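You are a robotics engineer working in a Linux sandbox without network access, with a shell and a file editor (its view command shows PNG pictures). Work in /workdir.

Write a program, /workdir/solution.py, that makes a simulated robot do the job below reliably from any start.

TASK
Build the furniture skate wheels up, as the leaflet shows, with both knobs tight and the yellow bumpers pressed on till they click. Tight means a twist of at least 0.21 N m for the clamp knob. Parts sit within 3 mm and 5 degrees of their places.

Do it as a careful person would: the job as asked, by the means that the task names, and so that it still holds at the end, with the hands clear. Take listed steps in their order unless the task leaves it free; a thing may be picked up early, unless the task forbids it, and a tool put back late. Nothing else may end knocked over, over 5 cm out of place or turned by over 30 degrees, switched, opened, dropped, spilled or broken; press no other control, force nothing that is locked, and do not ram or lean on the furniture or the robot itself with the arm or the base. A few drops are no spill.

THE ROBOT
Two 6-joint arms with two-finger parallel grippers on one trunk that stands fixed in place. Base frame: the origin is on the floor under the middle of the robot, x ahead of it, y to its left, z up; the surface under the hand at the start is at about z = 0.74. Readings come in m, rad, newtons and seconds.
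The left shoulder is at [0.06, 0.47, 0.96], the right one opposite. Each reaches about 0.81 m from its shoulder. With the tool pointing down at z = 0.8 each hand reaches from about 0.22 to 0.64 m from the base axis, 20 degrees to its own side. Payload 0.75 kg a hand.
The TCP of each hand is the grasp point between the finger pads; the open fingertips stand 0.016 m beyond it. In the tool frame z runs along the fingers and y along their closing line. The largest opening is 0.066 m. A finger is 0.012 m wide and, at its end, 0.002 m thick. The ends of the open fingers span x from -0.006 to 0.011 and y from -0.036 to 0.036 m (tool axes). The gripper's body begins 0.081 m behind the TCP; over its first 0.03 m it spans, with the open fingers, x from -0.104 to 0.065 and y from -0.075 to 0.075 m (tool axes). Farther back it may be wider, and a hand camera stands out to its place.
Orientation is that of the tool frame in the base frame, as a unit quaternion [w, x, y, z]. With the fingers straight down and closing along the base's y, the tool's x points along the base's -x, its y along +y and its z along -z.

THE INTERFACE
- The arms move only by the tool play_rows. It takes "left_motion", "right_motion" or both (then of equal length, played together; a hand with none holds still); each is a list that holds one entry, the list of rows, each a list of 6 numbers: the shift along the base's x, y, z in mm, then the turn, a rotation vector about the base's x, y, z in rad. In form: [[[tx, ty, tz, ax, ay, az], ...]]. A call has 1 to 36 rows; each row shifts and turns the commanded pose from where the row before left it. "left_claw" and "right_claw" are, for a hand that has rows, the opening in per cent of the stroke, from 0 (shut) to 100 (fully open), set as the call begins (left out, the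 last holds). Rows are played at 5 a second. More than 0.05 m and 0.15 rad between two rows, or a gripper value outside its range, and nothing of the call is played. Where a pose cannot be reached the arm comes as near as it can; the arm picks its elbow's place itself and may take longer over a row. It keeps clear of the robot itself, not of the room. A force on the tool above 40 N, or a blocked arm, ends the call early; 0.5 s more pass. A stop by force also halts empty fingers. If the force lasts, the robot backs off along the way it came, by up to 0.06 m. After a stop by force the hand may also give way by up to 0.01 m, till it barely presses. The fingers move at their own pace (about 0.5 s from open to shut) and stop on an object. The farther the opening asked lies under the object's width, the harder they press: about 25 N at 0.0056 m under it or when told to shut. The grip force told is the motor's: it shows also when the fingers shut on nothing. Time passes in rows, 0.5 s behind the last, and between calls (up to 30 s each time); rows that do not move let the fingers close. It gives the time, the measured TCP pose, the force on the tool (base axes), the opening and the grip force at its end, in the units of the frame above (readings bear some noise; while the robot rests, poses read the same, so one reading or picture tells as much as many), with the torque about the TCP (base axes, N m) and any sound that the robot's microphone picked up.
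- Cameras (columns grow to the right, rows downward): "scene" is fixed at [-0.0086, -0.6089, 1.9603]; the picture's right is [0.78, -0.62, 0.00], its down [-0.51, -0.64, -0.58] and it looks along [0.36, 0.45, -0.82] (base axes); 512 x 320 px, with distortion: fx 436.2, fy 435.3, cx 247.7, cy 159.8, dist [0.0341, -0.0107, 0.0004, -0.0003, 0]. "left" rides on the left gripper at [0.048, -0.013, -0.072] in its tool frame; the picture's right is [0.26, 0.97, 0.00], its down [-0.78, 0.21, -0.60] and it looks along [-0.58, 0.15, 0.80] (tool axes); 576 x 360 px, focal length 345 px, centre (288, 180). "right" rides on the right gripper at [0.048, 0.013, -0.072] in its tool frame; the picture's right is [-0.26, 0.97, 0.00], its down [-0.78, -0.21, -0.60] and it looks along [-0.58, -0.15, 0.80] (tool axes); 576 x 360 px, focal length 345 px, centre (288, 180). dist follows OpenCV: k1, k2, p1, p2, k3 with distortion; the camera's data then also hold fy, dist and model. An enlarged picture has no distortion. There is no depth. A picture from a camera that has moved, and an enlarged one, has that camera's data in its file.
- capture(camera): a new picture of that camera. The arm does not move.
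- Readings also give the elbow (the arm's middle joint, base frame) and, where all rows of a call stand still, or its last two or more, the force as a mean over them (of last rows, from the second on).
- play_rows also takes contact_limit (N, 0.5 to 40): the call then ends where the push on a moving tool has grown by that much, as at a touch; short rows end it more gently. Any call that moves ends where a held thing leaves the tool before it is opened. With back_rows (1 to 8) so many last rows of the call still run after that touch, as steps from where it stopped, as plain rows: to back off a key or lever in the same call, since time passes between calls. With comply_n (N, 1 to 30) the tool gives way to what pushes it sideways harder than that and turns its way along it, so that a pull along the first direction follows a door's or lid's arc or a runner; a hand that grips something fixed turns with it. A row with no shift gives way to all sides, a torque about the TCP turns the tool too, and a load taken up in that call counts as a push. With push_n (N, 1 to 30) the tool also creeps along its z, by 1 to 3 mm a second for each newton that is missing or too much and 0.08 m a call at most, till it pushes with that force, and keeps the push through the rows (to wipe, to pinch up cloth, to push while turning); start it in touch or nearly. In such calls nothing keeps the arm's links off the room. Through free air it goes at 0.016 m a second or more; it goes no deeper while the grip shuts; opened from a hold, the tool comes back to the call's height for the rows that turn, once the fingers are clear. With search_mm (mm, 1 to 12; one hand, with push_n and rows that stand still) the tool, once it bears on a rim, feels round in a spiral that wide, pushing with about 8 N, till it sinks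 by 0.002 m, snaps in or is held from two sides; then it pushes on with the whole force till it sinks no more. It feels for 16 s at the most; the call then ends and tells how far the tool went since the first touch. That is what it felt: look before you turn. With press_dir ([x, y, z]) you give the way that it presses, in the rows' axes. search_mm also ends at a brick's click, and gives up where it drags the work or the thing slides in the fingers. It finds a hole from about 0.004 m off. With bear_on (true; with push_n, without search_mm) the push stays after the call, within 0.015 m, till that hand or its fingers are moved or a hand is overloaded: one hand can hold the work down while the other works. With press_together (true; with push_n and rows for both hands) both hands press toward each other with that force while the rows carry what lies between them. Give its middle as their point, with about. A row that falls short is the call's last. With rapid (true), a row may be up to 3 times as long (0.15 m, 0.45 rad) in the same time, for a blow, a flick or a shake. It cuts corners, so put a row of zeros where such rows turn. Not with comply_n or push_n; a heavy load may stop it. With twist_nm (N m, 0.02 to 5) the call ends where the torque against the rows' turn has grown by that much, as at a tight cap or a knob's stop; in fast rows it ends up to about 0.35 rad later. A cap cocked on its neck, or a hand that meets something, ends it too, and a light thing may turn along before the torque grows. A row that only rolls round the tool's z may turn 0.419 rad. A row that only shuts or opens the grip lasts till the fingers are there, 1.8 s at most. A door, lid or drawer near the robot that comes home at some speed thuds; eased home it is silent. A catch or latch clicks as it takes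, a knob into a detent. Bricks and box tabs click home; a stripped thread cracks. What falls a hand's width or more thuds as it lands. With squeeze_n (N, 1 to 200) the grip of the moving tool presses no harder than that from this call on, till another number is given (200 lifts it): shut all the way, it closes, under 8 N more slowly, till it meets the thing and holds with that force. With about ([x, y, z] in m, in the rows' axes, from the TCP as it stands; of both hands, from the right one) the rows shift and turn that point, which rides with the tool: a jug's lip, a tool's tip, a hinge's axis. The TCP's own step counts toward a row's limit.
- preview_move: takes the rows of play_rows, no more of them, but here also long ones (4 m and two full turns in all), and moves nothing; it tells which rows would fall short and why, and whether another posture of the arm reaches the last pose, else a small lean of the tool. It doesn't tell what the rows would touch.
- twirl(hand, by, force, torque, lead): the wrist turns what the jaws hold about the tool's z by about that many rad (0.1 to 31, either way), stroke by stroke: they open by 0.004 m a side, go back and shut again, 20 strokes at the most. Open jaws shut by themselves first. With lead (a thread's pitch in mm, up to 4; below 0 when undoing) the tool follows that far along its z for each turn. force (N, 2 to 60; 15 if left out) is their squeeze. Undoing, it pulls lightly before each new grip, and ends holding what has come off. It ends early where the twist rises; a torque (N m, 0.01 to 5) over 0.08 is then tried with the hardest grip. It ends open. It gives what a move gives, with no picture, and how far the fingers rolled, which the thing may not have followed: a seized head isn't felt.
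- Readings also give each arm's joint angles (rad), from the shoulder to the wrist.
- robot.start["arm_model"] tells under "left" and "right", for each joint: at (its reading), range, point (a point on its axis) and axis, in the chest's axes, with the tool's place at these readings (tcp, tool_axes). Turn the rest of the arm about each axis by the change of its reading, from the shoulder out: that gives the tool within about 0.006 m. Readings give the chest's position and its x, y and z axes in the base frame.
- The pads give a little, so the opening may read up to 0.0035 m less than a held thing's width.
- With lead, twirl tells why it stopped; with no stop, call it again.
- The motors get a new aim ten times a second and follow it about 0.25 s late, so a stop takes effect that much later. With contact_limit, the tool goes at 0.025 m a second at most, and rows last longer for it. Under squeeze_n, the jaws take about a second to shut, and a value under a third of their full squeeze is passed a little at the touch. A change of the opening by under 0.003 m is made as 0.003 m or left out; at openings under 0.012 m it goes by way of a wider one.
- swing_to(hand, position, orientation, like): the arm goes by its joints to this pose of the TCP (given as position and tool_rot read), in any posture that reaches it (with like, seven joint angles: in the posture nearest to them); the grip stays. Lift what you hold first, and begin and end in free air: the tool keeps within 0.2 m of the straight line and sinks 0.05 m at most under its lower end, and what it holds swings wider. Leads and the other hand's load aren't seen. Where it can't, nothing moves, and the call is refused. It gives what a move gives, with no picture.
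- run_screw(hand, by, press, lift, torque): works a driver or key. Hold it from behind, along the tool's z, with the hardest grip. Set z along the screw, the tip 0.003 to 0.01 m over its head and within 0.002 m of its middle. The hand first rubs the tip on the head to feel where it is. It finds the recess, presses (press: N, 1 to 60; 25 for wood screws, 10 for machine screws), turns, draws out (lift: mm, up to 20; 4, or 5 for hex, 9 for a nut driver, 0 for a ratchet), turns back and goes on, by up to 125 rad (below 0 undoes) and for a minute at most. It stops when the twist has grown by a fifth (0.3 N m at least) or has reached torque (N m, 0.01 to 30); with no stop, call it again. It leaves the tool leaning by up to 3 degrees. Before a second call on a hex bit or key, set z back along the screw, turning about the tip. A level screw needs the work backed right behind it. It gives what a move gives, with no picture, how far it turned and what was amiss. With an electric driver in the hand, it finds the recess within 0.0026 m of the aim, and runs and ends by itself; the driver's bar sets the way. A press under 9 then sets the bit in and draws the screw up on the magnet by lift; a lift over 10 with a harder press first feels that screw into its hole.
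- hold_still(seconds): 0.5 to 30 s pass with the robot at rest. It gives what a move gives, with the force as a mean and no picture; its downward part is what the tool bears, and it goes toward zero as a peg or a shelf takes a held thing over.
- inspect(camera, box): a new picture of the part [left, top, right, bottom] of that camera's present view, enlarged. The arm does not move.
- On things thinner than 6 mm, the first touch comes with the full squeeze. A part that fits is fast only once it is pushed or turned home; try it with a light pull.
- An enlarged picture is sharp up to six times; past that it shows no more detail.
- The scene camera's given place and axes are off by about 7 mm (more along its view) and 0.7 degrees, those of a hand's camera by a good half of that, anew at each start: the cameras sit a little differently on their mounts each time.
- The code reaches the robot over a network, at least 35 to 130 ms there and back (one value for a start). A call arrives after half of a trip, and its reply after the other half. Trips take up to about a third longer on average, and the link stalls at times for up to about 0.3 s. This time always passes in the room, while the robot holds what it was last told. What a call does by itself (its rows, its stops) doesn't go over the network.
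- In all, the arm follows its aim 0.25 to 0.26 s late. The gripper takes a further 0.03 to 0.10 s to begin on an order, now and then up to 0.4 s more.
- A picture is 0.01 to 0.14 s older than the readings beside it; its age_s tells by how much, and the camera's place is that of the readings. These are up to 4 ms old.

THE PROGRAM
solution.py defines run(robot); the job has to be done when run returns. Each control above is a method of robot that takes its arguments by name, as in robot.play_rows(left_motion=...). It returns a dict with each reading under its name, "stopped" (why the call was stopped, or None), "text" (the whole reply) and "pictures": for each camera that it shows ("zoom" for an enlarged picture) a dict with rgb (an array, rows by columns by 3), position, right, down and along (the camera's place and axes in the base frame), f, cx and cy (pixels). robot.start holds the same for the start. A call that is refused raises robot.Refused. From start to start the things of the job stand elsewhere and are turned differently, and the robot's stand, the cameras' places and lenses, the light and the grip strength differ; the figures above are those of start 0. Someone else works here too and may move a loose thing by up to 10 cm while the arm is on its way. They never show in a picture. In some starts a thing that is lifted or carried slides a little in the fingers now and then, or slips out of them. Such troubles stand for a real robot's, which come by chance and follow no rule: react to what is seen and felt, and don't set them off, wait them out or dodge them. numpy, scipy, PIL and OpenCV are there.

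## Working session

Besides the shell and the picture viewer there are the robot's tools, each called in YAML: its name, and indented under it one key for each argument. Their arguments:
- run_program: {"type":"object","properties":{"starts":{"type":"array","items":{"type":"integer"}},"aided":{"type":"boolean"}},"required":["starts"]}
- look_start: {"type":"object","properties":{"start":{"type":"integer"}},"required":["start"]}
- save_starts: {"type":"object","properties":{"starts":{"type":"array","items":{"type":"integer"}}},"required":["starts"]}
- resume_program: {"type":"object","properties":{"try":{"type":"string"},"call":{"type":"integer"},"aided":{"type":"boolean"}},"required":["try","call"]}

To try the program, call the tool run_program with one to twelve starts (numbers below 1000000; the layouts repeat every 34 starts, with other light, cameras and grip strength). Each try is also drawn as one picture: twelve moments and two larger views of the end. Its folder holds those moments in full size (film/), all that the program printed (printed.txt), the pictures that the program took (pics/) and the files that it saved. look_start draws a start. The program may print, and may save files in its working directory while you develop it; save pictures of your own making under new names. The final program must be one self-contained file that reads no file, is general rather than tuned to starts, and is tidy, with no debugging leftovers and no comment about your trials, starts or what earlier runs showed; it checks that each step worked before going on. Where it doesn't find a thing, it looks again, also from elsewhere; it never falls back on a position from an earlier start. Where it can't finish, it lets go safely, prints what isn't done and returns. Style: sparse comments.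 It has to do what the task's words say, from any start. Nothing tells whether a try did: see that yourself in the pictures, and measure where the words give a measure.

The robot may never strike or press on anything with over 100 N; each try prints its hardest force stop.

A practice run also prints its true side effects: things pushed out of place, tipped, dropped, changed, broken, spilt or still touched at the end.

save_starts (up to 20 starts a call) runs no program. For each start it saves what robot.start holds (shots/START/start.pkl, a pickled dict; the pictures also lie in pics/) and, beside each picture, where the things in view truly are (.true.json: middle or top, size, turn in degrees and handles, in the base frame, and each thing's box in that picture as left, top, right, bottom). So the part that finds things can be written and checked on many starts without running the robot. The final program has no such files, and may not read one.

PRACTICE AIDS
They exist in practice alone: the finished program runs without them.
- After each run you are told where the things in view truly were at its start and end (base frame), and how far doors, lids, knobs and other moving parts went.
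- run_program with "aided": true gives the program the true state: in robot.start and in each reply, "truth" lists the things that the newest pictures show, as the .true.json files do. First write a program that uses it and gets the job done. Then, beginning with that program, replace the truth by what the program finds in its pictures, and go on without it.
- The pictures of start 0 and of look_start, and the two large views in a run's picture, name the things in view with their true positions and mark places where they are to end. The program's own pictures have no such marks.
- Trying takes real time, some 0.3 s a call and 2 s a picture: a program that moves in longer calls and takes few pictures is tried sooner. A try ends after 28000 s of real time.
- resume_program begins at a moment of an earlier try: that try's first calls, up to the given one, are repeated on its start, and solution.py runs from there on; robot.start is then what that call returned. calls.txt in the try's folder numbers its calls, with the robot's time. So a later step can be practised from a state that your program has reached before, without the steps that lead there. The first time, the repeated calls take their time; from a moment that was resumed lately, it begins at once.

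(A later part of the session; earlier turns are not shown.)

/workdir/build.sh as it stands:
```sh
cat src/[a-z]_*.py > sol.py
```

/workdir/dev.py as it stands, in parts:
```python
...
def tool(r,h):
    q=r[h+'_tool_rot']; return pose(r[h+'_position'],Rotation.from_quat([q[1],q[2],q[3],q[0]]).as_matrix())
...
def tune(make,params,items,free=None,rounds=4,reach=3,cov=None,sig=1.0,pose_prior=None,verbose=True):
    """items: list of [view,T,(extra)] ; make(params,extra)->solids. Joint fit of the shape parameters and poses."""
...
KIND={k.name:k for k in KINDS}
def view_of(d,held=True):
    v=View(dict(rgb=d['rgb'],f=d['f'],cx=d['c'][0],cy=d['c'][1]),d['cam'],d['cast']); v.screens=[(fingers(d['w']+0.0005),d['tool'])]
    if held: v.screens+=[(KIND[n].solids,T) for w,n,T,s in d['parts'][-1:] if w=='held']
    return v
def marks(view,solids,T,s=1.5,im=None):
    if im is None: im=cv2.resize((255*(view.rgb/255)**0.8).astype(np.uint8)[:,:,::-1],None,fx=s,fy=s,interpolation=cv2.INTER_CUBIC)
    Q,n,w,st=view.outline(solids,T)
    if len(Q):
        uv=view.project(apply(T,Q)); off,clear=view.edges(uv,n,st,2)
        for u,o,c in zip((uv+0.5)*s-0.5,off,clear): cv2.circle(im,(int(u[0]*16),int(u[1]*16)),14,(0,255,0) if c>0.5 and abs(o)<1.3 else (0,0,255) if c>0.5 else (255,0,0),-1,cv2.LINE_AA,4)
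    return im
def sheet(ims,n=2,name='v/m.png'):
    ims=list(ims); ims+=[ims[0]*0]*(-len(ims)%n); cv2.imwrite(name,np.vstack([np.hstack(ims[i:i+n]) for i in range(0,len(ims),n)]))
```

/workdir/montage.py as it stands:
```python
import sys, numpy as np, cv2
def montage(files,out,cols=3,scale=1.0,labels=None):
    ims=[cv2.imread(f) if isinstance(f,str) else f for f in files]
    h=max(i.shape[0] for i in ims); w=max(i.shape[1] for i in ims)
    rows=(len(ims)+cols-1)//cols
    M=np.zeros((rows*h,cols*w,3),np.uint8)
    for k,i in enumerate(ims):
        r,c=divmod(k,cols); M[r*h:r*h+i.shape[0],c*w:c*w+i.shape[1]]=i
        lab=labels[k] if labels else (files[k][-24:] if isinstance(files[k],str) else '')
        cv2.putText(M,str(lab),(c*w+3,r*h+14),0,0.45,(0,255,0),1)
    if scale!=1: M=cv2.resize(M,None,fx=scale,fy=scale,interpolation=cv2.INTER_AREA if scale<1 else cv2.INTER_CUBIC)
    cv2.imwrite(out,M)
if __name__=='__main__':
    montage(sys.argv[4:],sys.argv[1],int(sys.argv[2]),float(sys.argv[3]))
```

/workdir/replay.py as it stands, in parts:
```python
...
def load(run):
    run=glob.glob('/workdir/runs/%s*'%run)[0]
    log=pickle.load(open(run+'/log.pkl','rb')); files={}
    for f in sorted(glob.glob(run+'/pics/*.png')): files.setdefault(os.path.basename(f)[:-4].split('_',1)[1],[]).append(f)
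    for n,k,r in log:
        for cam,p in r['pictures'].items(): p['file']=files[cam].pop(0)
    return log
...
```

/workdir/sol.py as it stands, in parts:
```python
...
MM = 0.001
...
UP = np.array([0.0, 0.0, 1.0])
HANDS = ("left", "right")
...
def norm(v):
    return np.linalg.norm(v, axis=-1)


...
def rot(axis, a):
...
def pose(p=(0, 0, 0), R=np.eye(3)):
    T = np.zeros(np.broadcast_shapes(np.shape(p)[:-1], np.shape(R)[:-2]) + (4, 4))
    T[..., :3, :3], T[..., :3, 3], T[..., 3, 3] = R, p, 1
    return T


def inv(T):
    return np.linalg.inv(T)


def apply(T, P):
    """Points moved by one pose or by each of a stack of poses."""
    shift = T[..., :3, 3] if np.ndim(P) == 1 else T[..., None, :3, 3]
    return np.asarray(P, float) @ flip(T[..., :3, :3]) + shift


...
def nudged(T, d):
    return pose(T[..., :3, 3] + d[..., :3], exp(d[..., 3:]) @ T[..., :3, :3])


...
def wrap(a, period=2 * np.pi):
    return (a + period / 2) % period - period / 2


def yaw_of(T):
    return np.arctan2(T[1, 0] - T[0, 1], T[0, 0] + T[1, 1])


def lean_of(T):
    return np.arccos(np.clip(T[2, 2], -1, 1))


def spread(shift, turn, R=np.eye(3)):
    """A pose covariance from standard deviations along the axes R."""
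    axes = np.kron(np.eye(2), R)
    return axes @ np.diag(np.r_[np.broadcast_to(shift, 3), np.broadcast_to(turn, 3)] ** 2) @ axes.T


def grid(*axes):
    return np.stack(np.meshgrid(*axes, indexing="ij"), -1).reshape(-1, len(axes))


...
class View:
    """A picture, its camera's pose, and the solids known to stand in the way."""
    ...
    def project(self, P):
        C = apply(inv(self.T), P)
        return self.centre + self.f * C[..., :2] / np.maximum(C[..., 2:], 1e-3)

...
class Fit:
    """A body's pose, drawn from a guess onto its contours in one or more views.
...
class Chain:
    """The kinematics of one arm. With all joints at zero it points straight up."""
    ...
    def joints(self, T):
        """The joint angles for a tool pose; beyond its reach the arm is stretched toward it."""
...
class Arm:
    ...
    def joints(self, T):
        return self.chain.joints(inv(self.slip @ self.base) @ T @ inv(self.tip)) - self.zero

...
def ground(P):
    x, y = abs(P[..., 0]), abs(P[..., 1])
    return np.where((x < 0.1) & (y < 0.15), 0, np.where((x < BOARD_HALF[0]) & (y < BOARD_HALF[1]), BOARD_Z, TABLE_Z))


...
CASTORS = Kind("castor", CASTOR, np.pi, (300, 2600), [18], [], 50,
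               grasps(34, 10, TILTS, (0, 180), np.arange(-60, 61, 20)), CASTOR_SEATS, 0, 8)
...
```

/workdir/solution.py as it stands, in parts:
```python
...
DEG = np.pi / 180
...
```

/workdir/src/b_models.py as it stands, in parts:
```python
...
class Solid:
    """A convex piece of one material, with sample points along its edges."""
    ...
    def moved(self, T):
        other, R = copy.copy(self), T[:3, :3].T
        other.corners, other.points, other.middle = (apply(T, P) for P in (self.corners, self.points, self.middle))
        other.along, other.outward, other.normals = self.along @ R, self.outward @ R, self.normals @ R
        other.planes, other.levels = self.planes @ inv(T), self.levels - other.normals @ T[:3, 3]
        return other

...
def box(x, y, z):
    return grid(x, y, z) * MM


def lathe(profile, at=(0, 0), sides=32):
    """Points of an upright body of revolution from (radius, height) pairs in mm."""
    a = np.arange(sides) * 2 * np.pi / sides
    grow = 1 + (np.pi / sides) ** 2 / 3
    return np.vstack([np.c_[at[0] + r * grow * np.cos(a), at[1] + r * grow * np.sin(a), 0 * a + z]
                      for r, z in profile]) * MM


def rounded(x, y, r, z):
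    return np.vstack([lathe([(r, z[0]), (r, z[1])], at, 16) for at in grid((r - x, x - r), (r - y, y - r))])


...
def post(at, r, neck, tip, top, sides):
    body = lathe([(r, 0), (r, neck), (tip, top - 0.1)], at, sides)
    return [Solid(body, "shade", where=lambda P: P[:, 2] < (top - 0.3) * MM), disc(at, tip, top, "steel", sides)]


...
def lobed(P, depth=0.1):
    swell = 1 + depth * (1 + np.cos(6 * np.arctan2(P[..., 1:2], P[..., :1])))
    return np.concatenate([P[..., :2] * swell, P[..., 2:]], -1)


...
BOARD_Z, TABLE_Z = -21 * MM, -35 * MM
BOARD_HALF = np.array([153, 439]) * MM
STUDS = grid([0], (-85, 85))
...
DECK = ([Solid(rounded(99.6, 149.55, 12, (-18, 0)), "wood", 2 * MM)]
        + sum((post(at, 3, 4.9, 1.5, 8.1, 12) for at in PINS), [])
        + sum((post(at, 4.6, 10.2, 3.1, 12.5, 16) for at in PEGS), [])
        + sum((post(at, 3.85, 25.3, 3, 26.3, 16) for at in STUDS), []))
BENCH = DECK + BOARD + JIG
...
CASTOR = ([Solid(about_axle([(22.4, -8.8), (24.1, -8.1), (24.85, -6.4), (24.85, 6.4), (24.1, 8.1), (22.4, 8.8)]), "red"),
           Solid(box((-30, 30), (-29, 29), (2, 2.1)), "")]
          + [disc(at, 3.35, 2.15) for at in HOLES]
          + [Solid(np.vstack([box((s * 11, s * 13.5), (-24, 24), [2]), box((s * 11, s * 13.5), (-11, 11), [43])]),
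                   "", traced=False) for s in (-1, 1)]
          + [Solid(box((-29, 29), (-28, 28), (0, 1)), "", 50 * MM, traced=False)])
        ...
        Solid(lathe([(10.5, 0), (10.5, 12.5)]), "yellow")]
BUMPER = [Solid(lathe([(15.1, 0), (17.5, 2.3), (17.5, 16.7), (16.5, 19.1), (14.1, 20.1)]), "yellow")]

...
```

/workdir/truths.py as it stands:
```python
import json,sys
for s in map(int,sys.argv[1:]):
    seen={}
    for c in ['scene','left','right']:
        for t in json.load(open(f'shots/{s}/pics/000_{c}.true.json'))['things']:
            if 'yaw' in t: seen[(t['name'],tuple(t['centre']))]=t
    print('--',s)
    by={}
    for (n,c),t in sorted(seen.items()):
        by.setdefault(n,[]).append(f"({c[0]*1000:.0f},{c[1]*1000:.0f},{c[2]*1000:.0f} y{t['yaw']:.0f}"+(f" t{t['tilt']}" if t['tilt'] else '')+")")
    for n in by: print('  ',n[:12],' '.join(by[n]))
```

View /workdir/v/m.png

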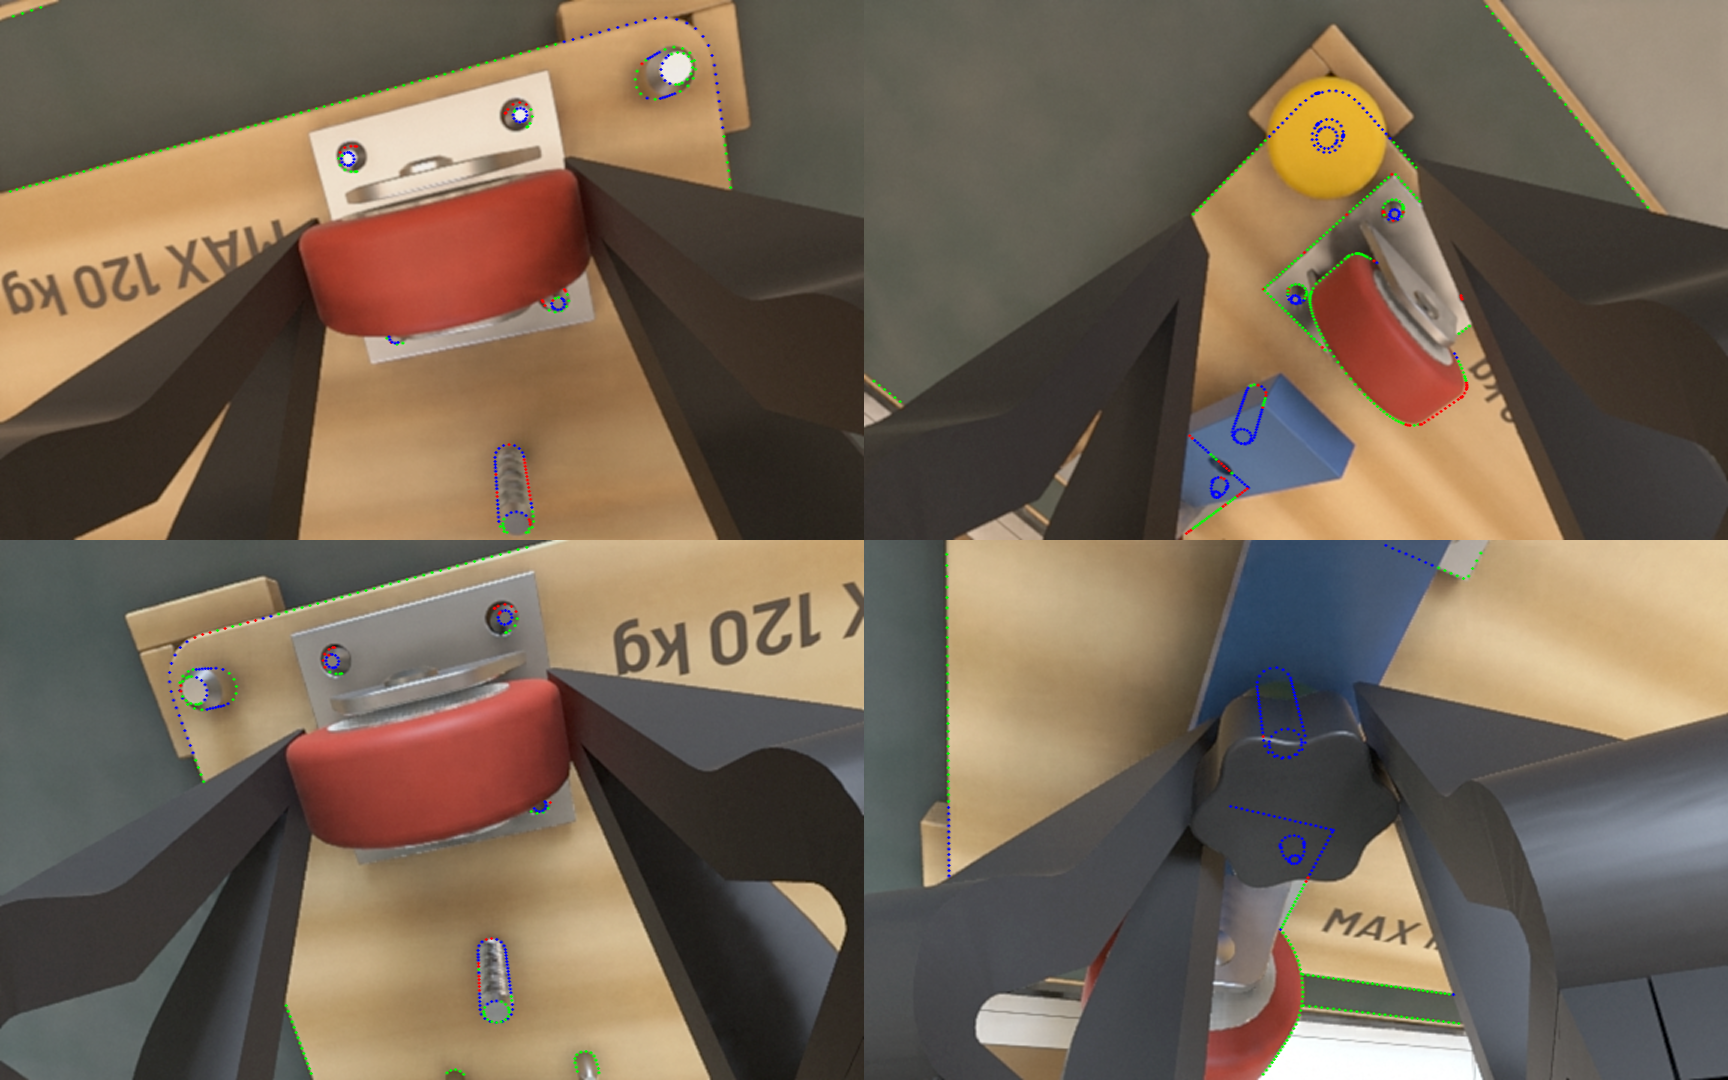

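```bash
cd /workdir; cat > t.py <<'E'
from dev import *
D=pickle.load(open('v/d010.pkl','rb'))
def mk(p,ex):
    out=[Solid(rounded(p['dx'],p['dy'],12,(p['dz'],0)),"wood",2*MM,where=lambda P:(abs(P[:,0])<0.068)|(abs(P[:,1])<0.118))]+DECK[1:]
    out+=[Solid(box((-153,153),(-439,439),(-35,p['bz']-0.1)),"wood",50*MM,traced=False),Solid(box((-p['mx'],p['mx']),(-p['my'],p['my']),(p['bz']-0.1,p['bz'])),"mat",3*MM)]
    out+=[Solid(box((sx*a,sx*b),(sy*c,sy*d),(p['bz'],p['jz'])),"wood",2*MM,where=lambda P:(abs(P[:,0])>(p['jx']-.5)*MM)|(abs(P[:,1])>(p['jy']-.5)*MM)) for sx,sy in grid((-1,1),(-1,1)) for a,b,c,d in ((101,p['jx'],p['j1'],p['jy']),(p['j2'],p['jx'],151,p['jy']))]
    return out
items=[]
for d in D:
    if d['i']<=53 or d['i'] in (55,71,73,102,105,139,142):
        v=view_of(d); v.screens+=[(KIND[n].solids,T) for w,n,T,s in d['parts'] if w!='held' and s>0.6]
        items.append([v,np.eye(4)])
print(len(items))
p=tune(mk,dict(dx=99.6,dy=149.55,dz=-18,bz=-21,mx=149,my=434.5,jx=111,jy=161,jz=-9,j1=121,j2=71),items,rounds=5,reach=4,cov=spread(0.005,0.03))
S=mk(p,None); sheet([marks(items[k][0],S,items[k][1]) for k in (0,1,9,12)])
E
python3 t.py
```

```text
41
rms 0.42 share 0.82 dx=99.67±0.04 dy=149.68±0.07 dz=-17.76±0.18 bz=-20.82±0.19 mx=149.82±0.12 my=434.60±0.34 jx=110.76±0.07 jy=160.67±0.09 jz=-10.09±0.20 j1=121.36±0.20 j2=71.49±0.28
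rms 0.29 share 0.87 dx=99.74±0.03 dy=149.66±0.05 dz=-17.75±0.16 bz=-20.78±0.15 mx=150.51±0.10 my=435.75±0.34 jx=110.83±0.06 jy=160.69±0.06 jz=-10.80±0.11 j1=121.54±0.16 j2=71.79±0.17
```

View /workdir/v/m.png

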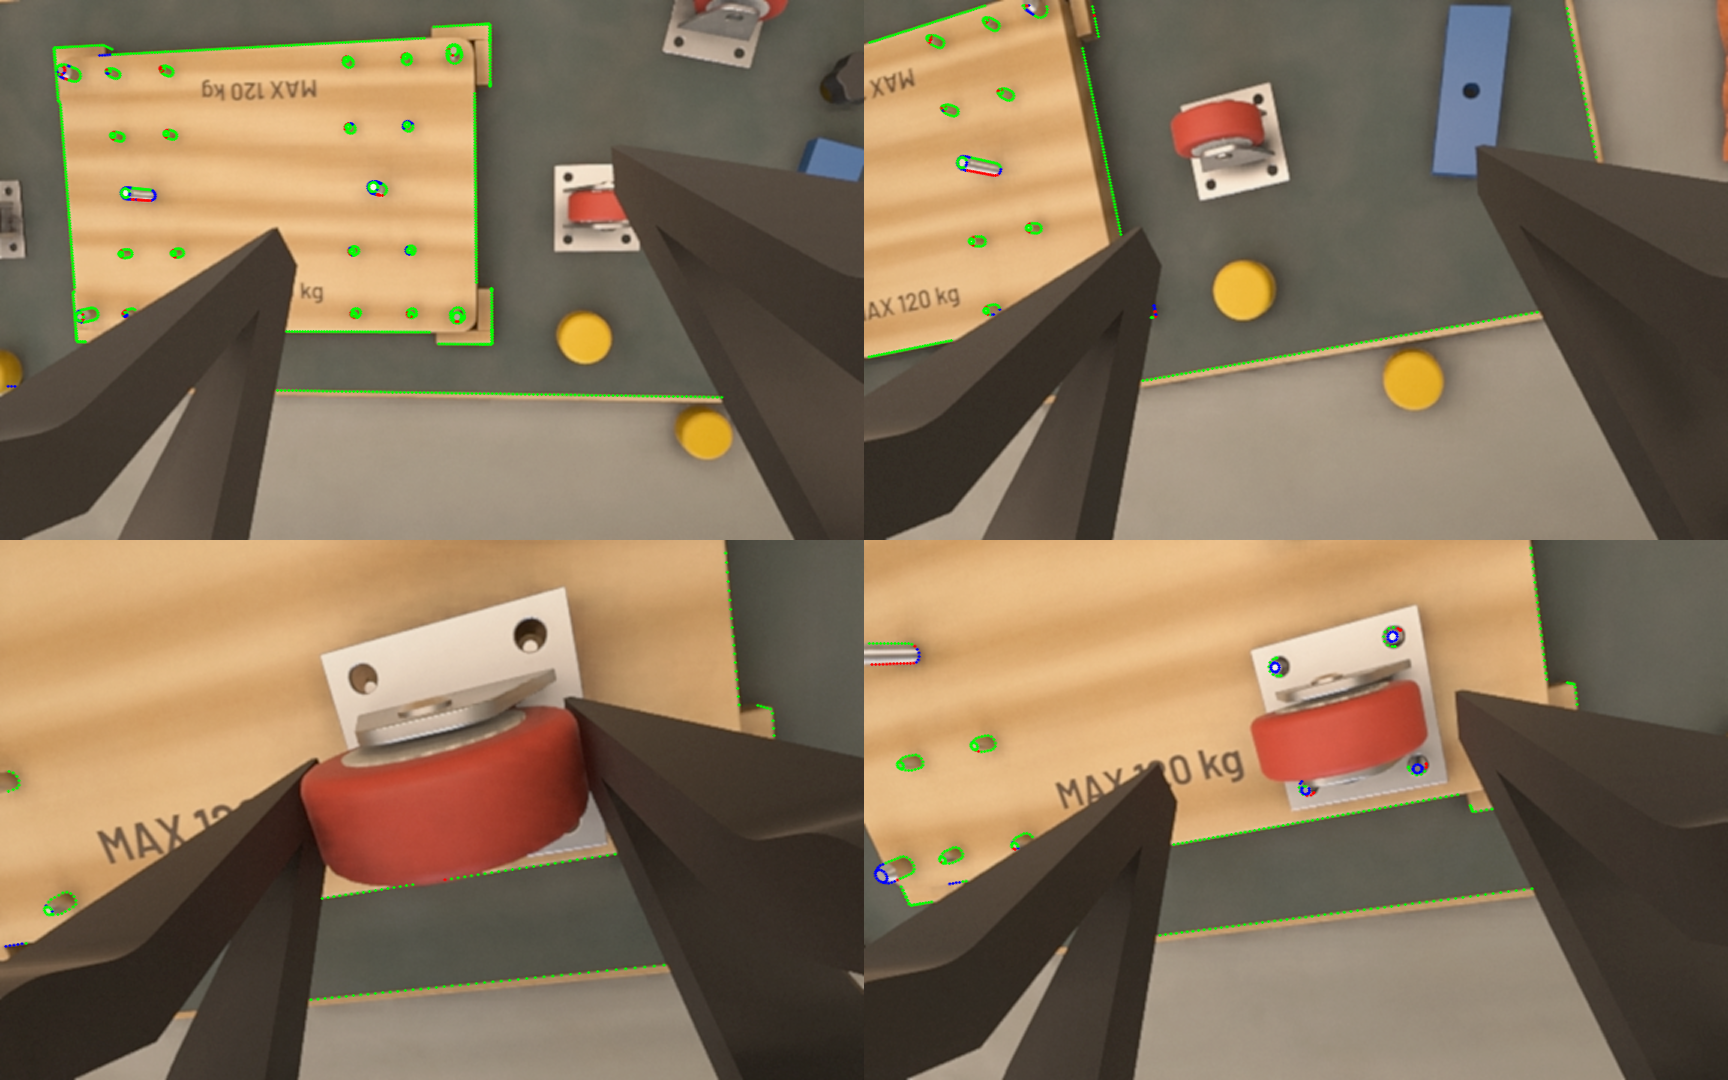

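```bash
cd /workdir; python3 - <<'E'
import re
s=open('src/b_models.py').read()
a=s.index('JIG = ['); b=s.index('        + sum((post(at, 3, 4.9')
s=s[:a]+'''JIG = [Solid(box((sx * a, sx * 110.85), (sy * b, sy * 160.7), (-21, -10.8)), "wood", 2 * MM,
             where=lambda P: (abs(P[:, :2]) > (0.11, 0.16)).any(1))
       for sx, sy in grid((-1, 1), (-1, 1)) for a, b in ((101, 121.5), (71.7, 151))]
BOARD = [Solid(box((-154.5, 154.5), (-440, 440), (-35, -21.1)), "wood", 50 * MM, traced=False),
         Solid(box((-150.6, 150.6), (-436, 436), (-21.1, -21)), "mat", 3 * MM)]
DECK = ([Solid(rounded(99.75, 149.7, 12, (-17.8, 0)), "wood", 2 * MM,
               where=lambda P: (abs(P[:, :2]) < (0.068, 0.118)).any(1))]
'''+s[b:]
s=s.replace('BOARD_HALF = np.array([153, 439]) * MM','BOARD_HALF = np.array([154.5, 440]) * MM')
open('src/b_models.py','w').write(s)
E
sh build.sh; cat > t.py <<'E'
from dev import *
D=pickle.load(open('v/d010.pkl','rb'))
B=BENCH+[s.moved(T) for T in CASTORS.seats if T[1,3]<0 for s in CASTOR]
def anchored(d):
    v=view_of(d); loose=[(KIND[n].solids,T) for w,n,T,s in d['parts'] if w!='held' and s>0.6]; keep=list(v.screens); v.screens=v.screens+loose
    f=Fit([v],B if d['i']>71 else BENCH,np.eye(4),spread(0.004,0.02),d['tool'][:3,3],(8,5,3,2)); 
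    v.T=inv(f.T)@v.T; v.screens=[(keep[0][0],inv(f.T)@keep[0][1])]; return v,f
items={'bumper':[],'clamp knob':[]}
for d in D:
    for w,n,T,s in d['parts']:
        if n in items and s>0.6 and (w!='held' or (n=='bumper' and T[2,3]<0.0005)) and (n=='bumper' or T[2,3]<0):
            v,f=anchored(d); T=inv(f.T)@T; T0=pose(np.r_[T[:2,3],ground(T[:3,3])],rot(2,yaw_of(T)))
            if lean_of(T)>0.1: continue
            k=KIND[n]; ft=Fit([v],k.solids,T0,spread(0.004,(0.003,0.003,0.2)),reaches=(6,4,2))
            print(d['run'][-1],d['i'],n,w,'z %.1f -> %.1f sd %.1f sc %.2f'%(T0[2,3]*1000,ft.T[2,3]*1000,ft.cov[2,2]**.5*1000,ft.share),'bench sd z %.1f'%(f.cov[2,2]**.5*1000))
            items[n].append([v,T0,None,T0])
cov=spread((0.004,0.004,0.0004),(0.003,0.003,0.2))
mk=lambda p,ex:[Solid(lathe([(p['r0'],0),(p['r'],p['z1']),(p['r'],p['z2']),(p['r']-1,19.1),(p['r3'],20.1)]),"yellow")]
p=tune(mk,dict(r0=15.1,r=17.5,z1=2.3,z2=16.7,r3=14.1),items['bumper'],free=['r','z2'],cov=cov,pose_prior=True)
mk2=lambda p,ex:[Solid(lathe([(p['r'],p['z0']),(p['r'],p['z1'])],sides=48),"black",warp=lambda P:lobed(P,p['d']/10)),Solid(lathe([(p['h'],0),(p['h'],12.5)]),"yellow")]
p2=tune(mk2,dict(r=13.2,z0=12.5,z1=26,d=1,h=10.5),items['clamp knob'],cov=cov,pose_prior=True)
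ims=[]
for n,S in (('bumper',mk(p,0)),('clamp knob',mk2(p2,0))):
    for v,T,_,_ in sorted(items[n],key=lambda it:norm(it[0].T[:3,3]-it[1][:3,3]))[:4]:
        u=v.project(apply(T,UP*0.012)); im=marks(v,S,T,3); x,y=np.clip(u*3-200,0,(1728-400,1080-400)).astype(int); ims.append(im[y:y+400,x:x+400])
sheet(ims,4)
E
python3 t.py
```

```text
1 6 bumper found z -35.0 -> -36.8 sd 3.6 sc 0.74 bench sd z 0.5
1 6 bumper found z -21.0 -> -21.1 sd 2.7 sc 0.94 bench sd z 0.5
1 10 clamp knob found z -21.0 -> -22.0 sd 3.2 sc 0.61 bench sd z 0.4
1 10 bumper found z -21.0 -> -20.2 sd 3.1 sc 0.99 bench sd z 0.4
1 102 bumper refit z -21.0 -> -21.2 sd 0.7 sc 1.00 bench sd z 0.9
1 136 bumper held z 0.0 -> -1.4 sd 0.3 sc 0.88 bench sd z 0.1
1 140 bumper refit z 0.0 -> -2.2 sd 0.7 sc 1.00 bench sd z 0.2
1 142 clamp knob refit z -21.0 -> -26.0 sd 1.1 sc 0.90 bench sd z 3.6
5 6 clamp knob found z -21.0 -> -20.7 sd 2.8 sc 0.74 bench sd z 0.5
5 6 bumper found z -35.0 -> -36.6 sd 2.9 sc 0.90 bench sd z 0.5
5 6 bumper found z -21.0 -> -21.1 sd 3.1 sc 1.00 bench sd z 0.5
5 10 clamp knob found z -21.0 -> -20.2 sd 3.2 sc 0.96 bench sd z 0.7
5 10 bumper found z -21.0 -> -20.6 sd 2.5 sc 1.00 bench sd z 0.7
5 105 bumper refit z -35.0 -> -35.6 sd 0.7 sc 0.99 bench sd z 3.3
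5 133 bumper held z 0.0 -> 0.2 sd 0.3 sc 1.00 bench sd z 0.3
5 137 bumper refit z 0.0 -> -0.4 sd 0.7 sc 0.92 bench sd z 0.3
5 139 clamp knob refit z -21.0 -> -21.9 sd 1.0 sc 0.85 bench sd z 3.3
rms 0.40 share 0.97 r=17.37±0.04 z2=16.94±0.25
rms 0.31 share 0.94 r=17.36±0.06 z2=16.91±0.36
rms 0.64 share 0.75 r=13.28±0.11 z0=11.62±1.72 z1=24.50±1.47 d=1.02±0.06 h=10.50±4.47
rms 0.63 share 0.80 r=13.51±0.12 z0=9.18±1.76 z1=20.16±1.55 d=1.00±0.06 h=10.50±4.47
```

View /workdir/v/m.png

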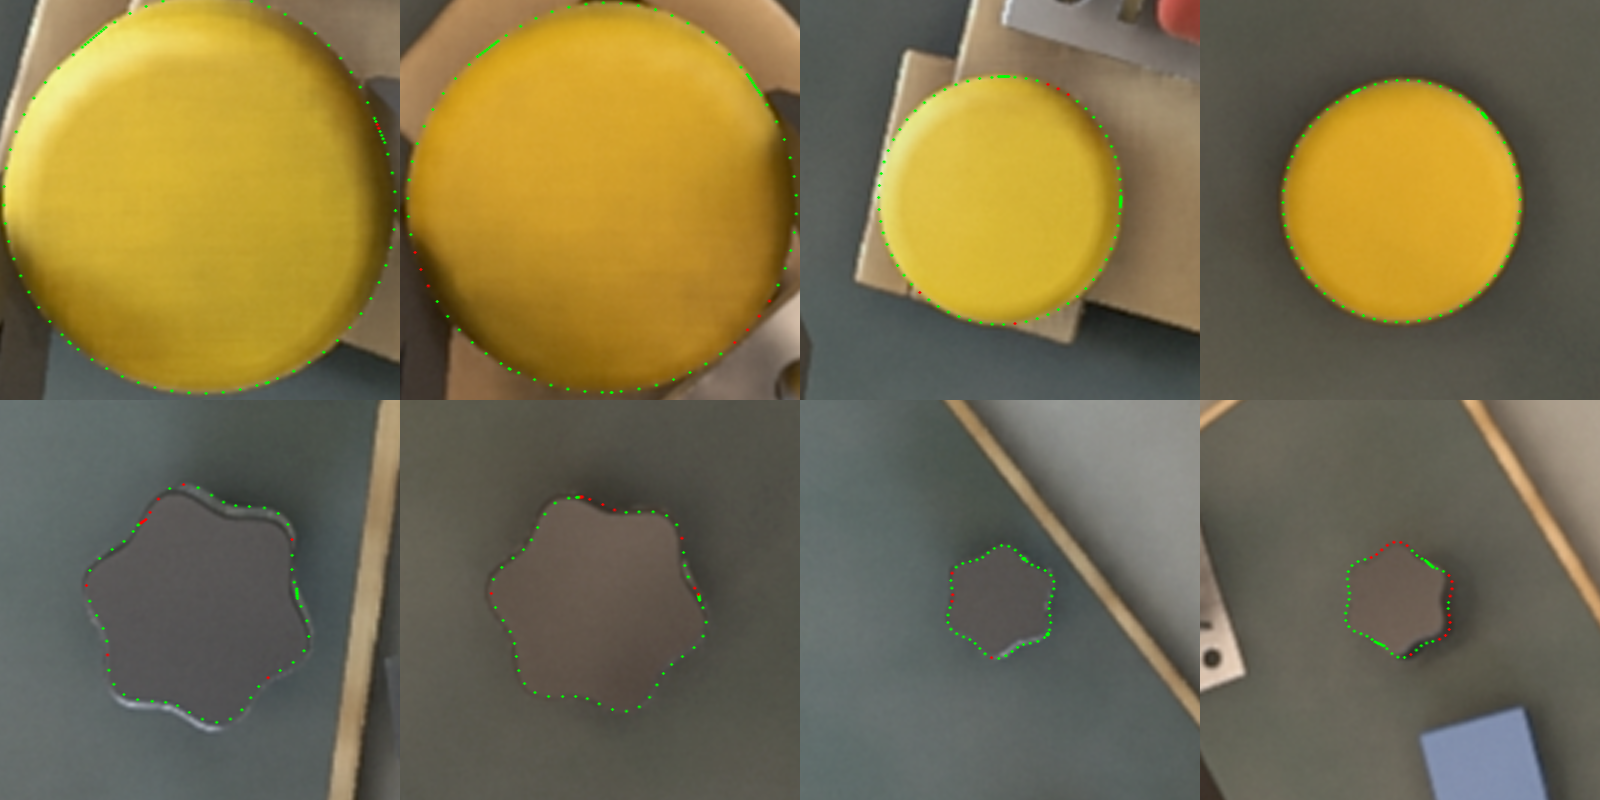

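```bash
cd /workdir; sed -i 's/lathe(\[(15.1, 0), (17.5, 2.3), (17.5, 16.7), (16.5, 19.1), (14.1, 20.1)\])/lathe([(15.1, 0), (17.4, 2.3), (17.4, 16.8), (16.4, 19.1), (14.1, 20.1)])/' src/b_models.py; sh build.sh; cat > t.py <<'E'
from dev import *
import replay
for run in ('010_start5',):
    log=replay.load(run); prev=None; out=[]
    for i,(n,k,r) in enumerate(log):
        if n!='play_rows': continue
        h='left' if 'left_motion' in k else 'right'; T=tool(r,h); q=np.array(r[h+'_joint angles']); m=np.array(r[h+'_wrist_torque'])
        if i>144: print(i,h,{a:b for a,b in k.items() if 'motion' not in a},len(k[h+'_motion'][0]),'turn %.0f'%(np.array(k[h+'_motion'][0])[:,5].sum()/DEG),'q',(q/DEG).round(),'Mz %.3f'%(m@T[:3,2]),m,np.array(r[h+'_force']),'w %.1f'%(r[h+'_gripper_width']*1000),r[h+'_grip_force'],r['stopped'])
        else: out.append(m@T[:3,2])
    print(np.percentile(out,[0,5,25,50,75,95,100]).round(3).tolist())
print(log[160][2]['text'])
E
python3 t.py; sed -n '/def experiment/,$p' runs/010_start5/solution.py
```

```text
145 right {} 4 turn -0 q [ -6.  24.   0. 111.  19.  28. 143.] Mz 0.038 [-0.06 -0.23 -0.09] [ 0.   0.2 -8.4] w 30.0 33.2 None
146 right {} 13 turn 44 q [ 30.  38.   0.  78.  10.  46. 145.] Mz -0.053 [-0.15  0.17  0.07] [1.2 1.2 4.2] w 30.0 32.7 None
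147 right {} 5 turn 0 q [ 29.  39.   0.  77.  15.  48. 141.] Mz -0.003 [ 0.1  -0.09 -0.01] [-2.4 -2.   2.6] w 30.0 32.9 None
149 right {} 5 turn -0 q [ 29.  38.   0.  78.  15.  47. 141.] Mz -0.066 [-0.15  0.17  0.1 ] [2.3 0.8 3.4] w 30.0 32.8 None
151 right {} 5 turn 0 q [ 29.  40.   0.  78.  16.  46. 140.] Mz -0.004 [-0.22  0.42  0.11] [ 1.3 -0.5  9. ] w 30.0 32.9 None
153 right {} 4 turn -20 q [ 31.  39.   0.  80.   8.  43. 166.] Mz -0.187 [-0.48 -0.05  0.07] [10.8  6.7 -2. ] w 30.0 32.5 None
155 right {'right_claw': 60.60606060606061} 1 turn 0 q [ 31.  39.   0.  80.   8.  43. 167.] Mz 0.015 [-0.04  0.25  0.04] [10.3  5.4 -4.7] w 40.0 0.0 None
156 right {} 7 turn 0 q [ 30.  34.   0.  75.   9.  54. 167.] Mz 0.043 [ 0.16 -0.17 -0.06] [ 1.2  0.4 -7. ] w 40.0 0.0 None
158 right {} 36 turn 250 q [ 30.  51.   0.  50.  11.  80. -93.] Mz 0.062 [ 0.19 -0.12 -0.1 ] [-8.9 -5.1  0.9] w 40.0 0.1 None
160 right {} 3 turn -3 q [ 33.  53.   0.  48.   3.  78. -87.] Mz -0.019 [-0.06  0.22  0.03] [-13.   -9.6   1. ] w 40.0 0.1 None
161 right {'right_claw': 0.0, 'squeeze_n': 8} 1 turn 0 q [ 33.  53.   0.  48.   3.  79. -87.] Mz 0.048 [-0.19  0.36 -0.03] [-2.5 -1.6  7.4] w 30.2 7.1 None
162 right {'twist_nm': 0.15} 25 turn -179 q [ 36.  46.   0.  63. -10.  65. 101.] Mz 0.031 [ 0.22 -0.01  0.01] [-10.7  -9.   -8.6] w 30.8 9.1 None
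163 right {'right_claw': 60.60606060606061, 'squeeze_n': 200} 1 turn 0 q [ 36.  46.   0.  63. -10.  65. 101.] Mz 0.035 [ 0.03  0.15 -0.04] [ 6.7  5.3 -0.4] w 40.0 0.1 None
164 right {} 27 turn 180 q [ 33.  52.   0.  48.   3.  80. -87.] Mz 0.038 [-0.02  0.2  -0.03] [-8.3 -6.   2.1] w 40.0 0.0 None
165 right {'right_claw': 0.0, 'squeeze_n': 8} 1 turn 0 q [ 33.  52.   0.  48.   2.  80. -87.] Mz -0.012 [ 0.21 -0.2   0.  ] [-15.8 -11.5   1. ] w 0.0 16.9 None
166 right {'twist_nm': 0.15} 25 turn -180 q [ 36.  47.   0.  60. -11.  66. 101.] Mz -0.075 [ 0.12 -0.12  0.11] [-12.7 -10.4   9.4] w 0.0 17.3 None
168 right {'right_claw': 60.60606060606061, 'squeeze_n': 200} 1 turn 0 q [ 36.  47.   0.  60. -11.  65. 101.] Mz -0.017 [-0.01 -0.09  0.02] [5.5 1.7 7.9] w 39.2 0.1 None
169 right {} 28 turn 180 q [ 34.  48.   0.  58.   3.  68. -21.] Mz 0.024 [-0.15  0.14 -0.02] [13.2 10.2  3.1] w 39.8 0.1 stopped in row 20 (right hand): the force on the tool passed its limit at 40 N (the readings are from after the stop); the commanded pose is now the measured one
170 right {'right_claw': 0.0, 'squeeze_n': 8} 1 turn 0 q [ 34.  47.   0.  58.   3.  67. -20.] Mz -0.026 [-0.29  0.17  0.02] [14.5 10.7  3.5] w 0.0 5.0 None
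171 right {'twist_nm': 0.15} 31 turn -115 q [34. 45.  0. 63. -3. 62. 97.] Mz 0.022 [-0.01  0.27 -0.01] [10.6  9.1  7.1] w 0.0 5.1 None
172 right {'right_claw': 60.60606060606061, 'squeeze_n': 200} 1 turn 0 q [34. 45.  0. 63. -3. 62. 97.] Mz 0.027 [ 0.11 -0.21 -0.02] [6.5 5.3 2.1] w 39.8 0.0 None
173 right {} 27 turn 180 q [ 35.  56.   0.  43.  -3.  85. -83.] Mz 0.020 [ 0.14 -0.14 -0.01] [-13.5  -9.5   0.5] w 40.0 0.2 None
174 right {'right_claw': 0.0, 'squeeze_n': 8} 1 turn 0 q [ 35.  56.   0.  42.  -3.  85. -83.] Mz -0.005 [ 0.2  -0.21  0.02] [-5.8 -5.1  0.6] w 30.0 6.4 None
175 right {'twist_nm': 0.15} 25 turn -178 q [30. 54.  0. 52.  9. 72. -7.] Mz 0.056 [ 0.14 -0.11 -0.08] [-12.8  -6.3  -0.2] w 26.8 6.3 stopped in row 13 (right hand): the torque grew by the amount asked; the commanded pose is now the measured one
[-0.354, -0.07, -0.023, 0.01, 0.038, 0.081, 0.209]
time: 224.1
left_position: [0.3634, 0.425, 1.0491]
left_tool_rot: [0.066, -0.438, 0.896, -0.046]
left_force: [-0.4, 0.5, -0.9]
left_wrist_torque: [-0.01, -0.01, 0.0]
left_gripper_width: 0.066
left_grip_force: 0.1
left_joint angles: [0.147, -0.276, 0.0, 1.908, 0.003, 1.349, 1.054]
left_elbow: [0.036, 0.4739, 1.265]
right_position: [0.5336, -0.1514, 0.8347]
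right_tool_rot: [-0.014, 0.862, -0.506, -0.02]
right_force: [-13.0, -9.6, 1.0]
right_wrist_torque: [-0.06, 0.22, 0.03]
right_gripper_width: 0.04
right_grip_force: 0.1
right_joint angles: [0.576, 0.925, 0.0, 0.845, 0.049, 1.367, -1.515]
right_elbow: [0.2909, -0.32, 1.0931]
right joints allow a turn about the tool's z of: [4.538, -1.396]
chest position: [-0.0002, -0.0002, 0.96]
chest axes: [[1.0, 0.0, 0.0], [0.0, 1.0, 0.0], [0.0, 0.0, 1.0]]
stops so far: 1, the hardest at 40 N
def experiment(robot):
    job=Job(robot)
    job.arms=job.arms[::-1]
    left=job.arms.pop(); job.park(left); job.begin(); job.arms=[job.arms[0]]
    arm=job.arms[0]
    for p in job.parts: print('PART',p.kind.name,_f(p.T[:3,3]*1000),'yaw %.0f lean %.0f'%(yaw_of(p.T)/DEG,lean_of(p.T)/DEG))
    kind=CASTORS; seat=kind.seats[0]
    arm,part,goal,first,last=job.plan(kind,seat); job.pick(arm,part,first)
    T0=raised(arm.tool(),0.02); arm.line(T0); job.in_hand(arm,part); P=part.T
    for a in (8,25,0):
        arm.line(P@about(rot(0,a*DEG),UP*AXLE)@inv(P)@T0); print('swing',a); job.in_hand(arm,part)
    job.put(arm,part,goal,last,kind.guide); part.seat=seat; job.bench=job.bench+[s.moved(kind.like(seat,part.T)) for s in kind.solids]
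    job.install(CASTORS,CASTORS.seats[2]); job.install(BARS,BARS.seats[0])
    job.install(BUMPERS,BUMPERS.seats[0])
    knob=job.install(KNOBS,KNOBS.seats[0])
    sw=job.sweep(arm,knob); print('sweep',len(sw),np.arccos(-sw[0][2,2])/DEG)
    step=(len(sw)-1)*10/360*2*MM; z=knob.T[2,3]-knob.seat[2,3]
    arm.travel(raised(knob.seat,z+0.03)@sw[0]); fit=job.refit(job.look(arm),knob)
    for n in range(24):
        poses=raised(knob.seat,z-np.linspace(0,step,len(sw)))@sw
        if n==0: arm.line(poses[0])
        note('start %d'%n,arm,poses[0])
        arm.grip(0,squeeze_n=8); note('grip',arm,poses[0])
        st=arm.trace(arm.posture(poses[1:]),20*MM,touching=True,twist_nm=0.15); note('end',arm,poses[-1])
        if st or n%5==1:
            knob.T=raised(knob.seat,z)@pose(R=rot(2,yaw_of(knob.T)))
            fit=job.refit(job.look(arm),knob,2*MM,np.array([1,1,15])*DEG)
        if st: break
        z=max(z-step,0)
        arm.grip(KNOBS.parting,squeeze_n=200)
        arm.trace(arm.posture(raised(poses[::-1],-step/2)),30*MM)
```

```bash
cd /workdir; python3 truths.py 4 23 29 11 14 | grep -E "^--|bumper|knob"; ls v/*.pkl; ls runs/007_start4/pics | tr '\n' ' ' | cut -c1-600; cat > t.py <<'E'
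from dev import *
ims=[]
for s in (4,23,29):
    for f in sorted(glob.glob(f'runs/007_start{s}/pics/*.png')):
        if 'scene' in f: continue
        im=cv2.imread(f); v=View(dict(rgb=im[:,:,::-1],f=345,cx=288,cy=180),np.eye(4))
        m=cv2.morphologyEx((v.maps['yellow']>0.5).astype(np.uint8),cv2.MORPH_OPEN,np.ones((5,5),np.uint8))
        for c in cv2.findContours(m,cv2.RETR_EXTERNAL,cv2.CHAIN_APPROX_SIMPLE)[0]:
            a=cv2.contourArea(c); (x,y),r=cv2.minEnclosingCircle(c)
            if a>400 and a/(np.pi*r*r)<0.78 and 30<x<546 and 30<y<330 and r<45:
                ims.append(cv2.resize(cv2.getRectSubPix(im,(80,80),(x,y)),(200,200),interpolation=cv2.INTER_CUBIC))
print(len(ims)); sheet(ims[:32],8)
E
python3 t.py
```

```text
-- 4
   clamp knob (596,-460,767 y-30) (646,301,767 y-96)
-- 23
   clamp knob (669,198,767 y48) (670,-437,767 y96)
-- 29
   clamp knob (581,-216,767 y-36) (655,420,767 y-139)
-- 11
   clamp knob (555,446,767 y-4) (672,-445,755 y14 t90)
-- 14
   clamp knob (565,446,767 y153) (620,-455,755 y-176 t90)
v/d010.pkl
v/found.pkl
v/res8.pkl
v/res8b.pkl
v/views.pkl
000_left.json 000_left.png 000_right.json 000_right.png 000_scene.json 000_scene.png 002_scene.json 002_scene.png 003_zoom.json 003_zoom.png 004_zoom.json 004_zoom.png 005_zoom.json 005_zoom.png 007_left.json 007_left.png 008_right.json 008_right.png 010_left.json 010_left.png 011_right.json 011_right.png 014_right.json 014_right.png 016_right.json 016_right.png 019_right.json 019_right.png 
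7
```

View /workdir/v/m.png

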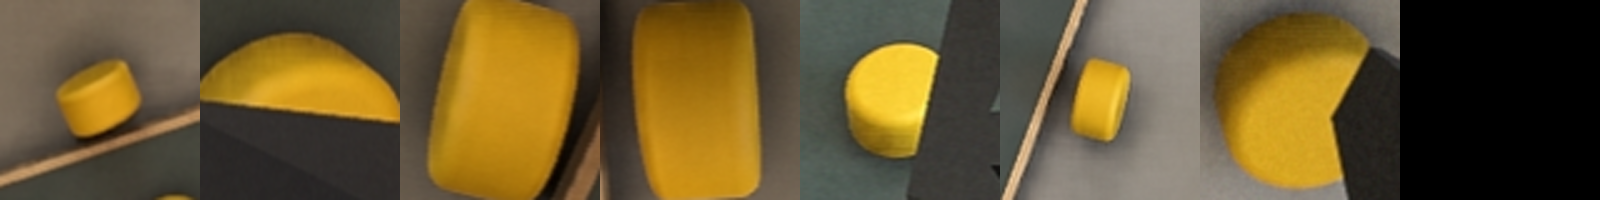

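```bash
cd /workdir; cat > lag.py <<'E'
from dev import *
import replay,sys
def lags(run,upto=10000):
    log=replay.load(run); st=log[0][2]; out={h:[] for h in HANDS}
    ch={h:Chain(st['arm_model'][h],st['chest position']) for h in HANDS}
    cmd={h:pose(tool(st,h)[:3,3],np.diag([-1.,1,-1])) for h in HANDS}; dirn={h:np.zeros(6) for h in HANDS}; lastq={h:ch[h].joints(tool(st,h)) for h in HANDS}
    for i,(n,k,r) in enumerate(log[:upto]):
        if n!='play_rows': continue
        h='left' if 'left_motion' in k else 'right'; rows=np.array(k[h+'_motion'][0])/(1000,1000,1000,1,1,1); Q=[ch[h].joints(cmd[h])]
        for row in rows: cmd[h]=nudged(cmd[h],row); Q.append(ch[h].joints(cmd[h]))
        q=ch[h].joints(tool(r,h)); Q=np.array(Q)
        if r['stopped']: cmd[h]=tool(r,h); continue
        tail=wrap(Q[-1]-Q[max(0,len(Q)-5)]); mono=(np.sign(np.diff(Q[-5:],axis=0))==np.sign(tail)).all(0)
        out[h].append((i,q,wrap(Q[-1]-q),np.where(mono&(abs(tail)>0.03),np.sign(tail),0),r[h+'_gripper_width']))
    return out
if __name__=='__main__':
  for run in sys.argv[1:]:
    for h,L in lags(run).items():
        if len(L)<10: continue
        q,lag,d=(np.array([l[k] for l in L]) for k in (1,2,3)); s=run[-8:]+' '+h
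        for j in range(6):
            up,dn=lag[d[:,j]>0,j]*1000,lag[d[:,j]<0,j]*1000
            f=lambda x:'%.0f(%.0f)'%(np.median(x),1.48*np.median(abs(x-np.median(x)))) if len(x) else '-'
            s+=' | j%d +%s -%s'%(j+1,f(up),f(dn))
        print(s)
E
python3 lag.py 009_start1 010_start1 010_start5 011_start1
```

```text
Traceback (most recent call last):
  File "/workdir/lag.py", line 18, in <module>
    for h,L in lags(run).items():
               ~~~~^^^^^
  File "/workdir/lag.py", line 4, in lags
    log=replay.load(run); st=log[0][2]; out={h:[] for h in HANDS}
  File "/workdir/replay.py", line 6, in load
    log=pickle.load(open(run+'/log.pkl','rb')); files={}
                    ~~~~^^^^^^^^^^^^^^^^^^^^^
FileNotFoundError: [Errno 2] No such file or directory: '/workdir/runs/009_start1/log.pkl'
```

```bash
cd /workdir; ls runs/*/log.pkl; python3 lag.py 010_start1 010_start5 011_start1 2>&1 | tail -5
```

```text
runs/005_start11/log.pkl
runs/006_start1/log.pkl
runs/007_start12/log.pkl
runs/007_start14/log.pkl
runs/007_start23/log.pkl
runs/007_start29/log.pkl
runs/007_start4/log.pkl
runs/007_start6/log.pkl
runs/008_start11/log.pkl
runs/010_start1/log.pkl
runs/010_start5/log.pkl
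runs/011_start1/log.pkl
runs/012_start1/log.pkl
runs/012_start13/log.pkl
runs/012_start19/log.pkl
runs/012_start9/log.pkl
0_start1 right | j1 +-1(4) --4(6) | j2 +1(9) --28(11) | j3 +15(9) --1(19) | j4 +-5(4) --8(6) | j5 +-20(5) --30(3) | j6 +13(3) -8(9)
0_start5 right | j1 +1(6) --4(2) | j2 +4(10) --22(25) | j3 +13(19) --7(15) | j4 +5(20) --7(18) | j5 +-14(14) --25(23) | j6 +3(16) --4(21)
1_start1 right | j1 +- --5(0) | j2 +2(6) -- | j3 +- --13(14) | j4 +- --3(0) | j5 +- --22(0) | j6 +- -1(0)
```

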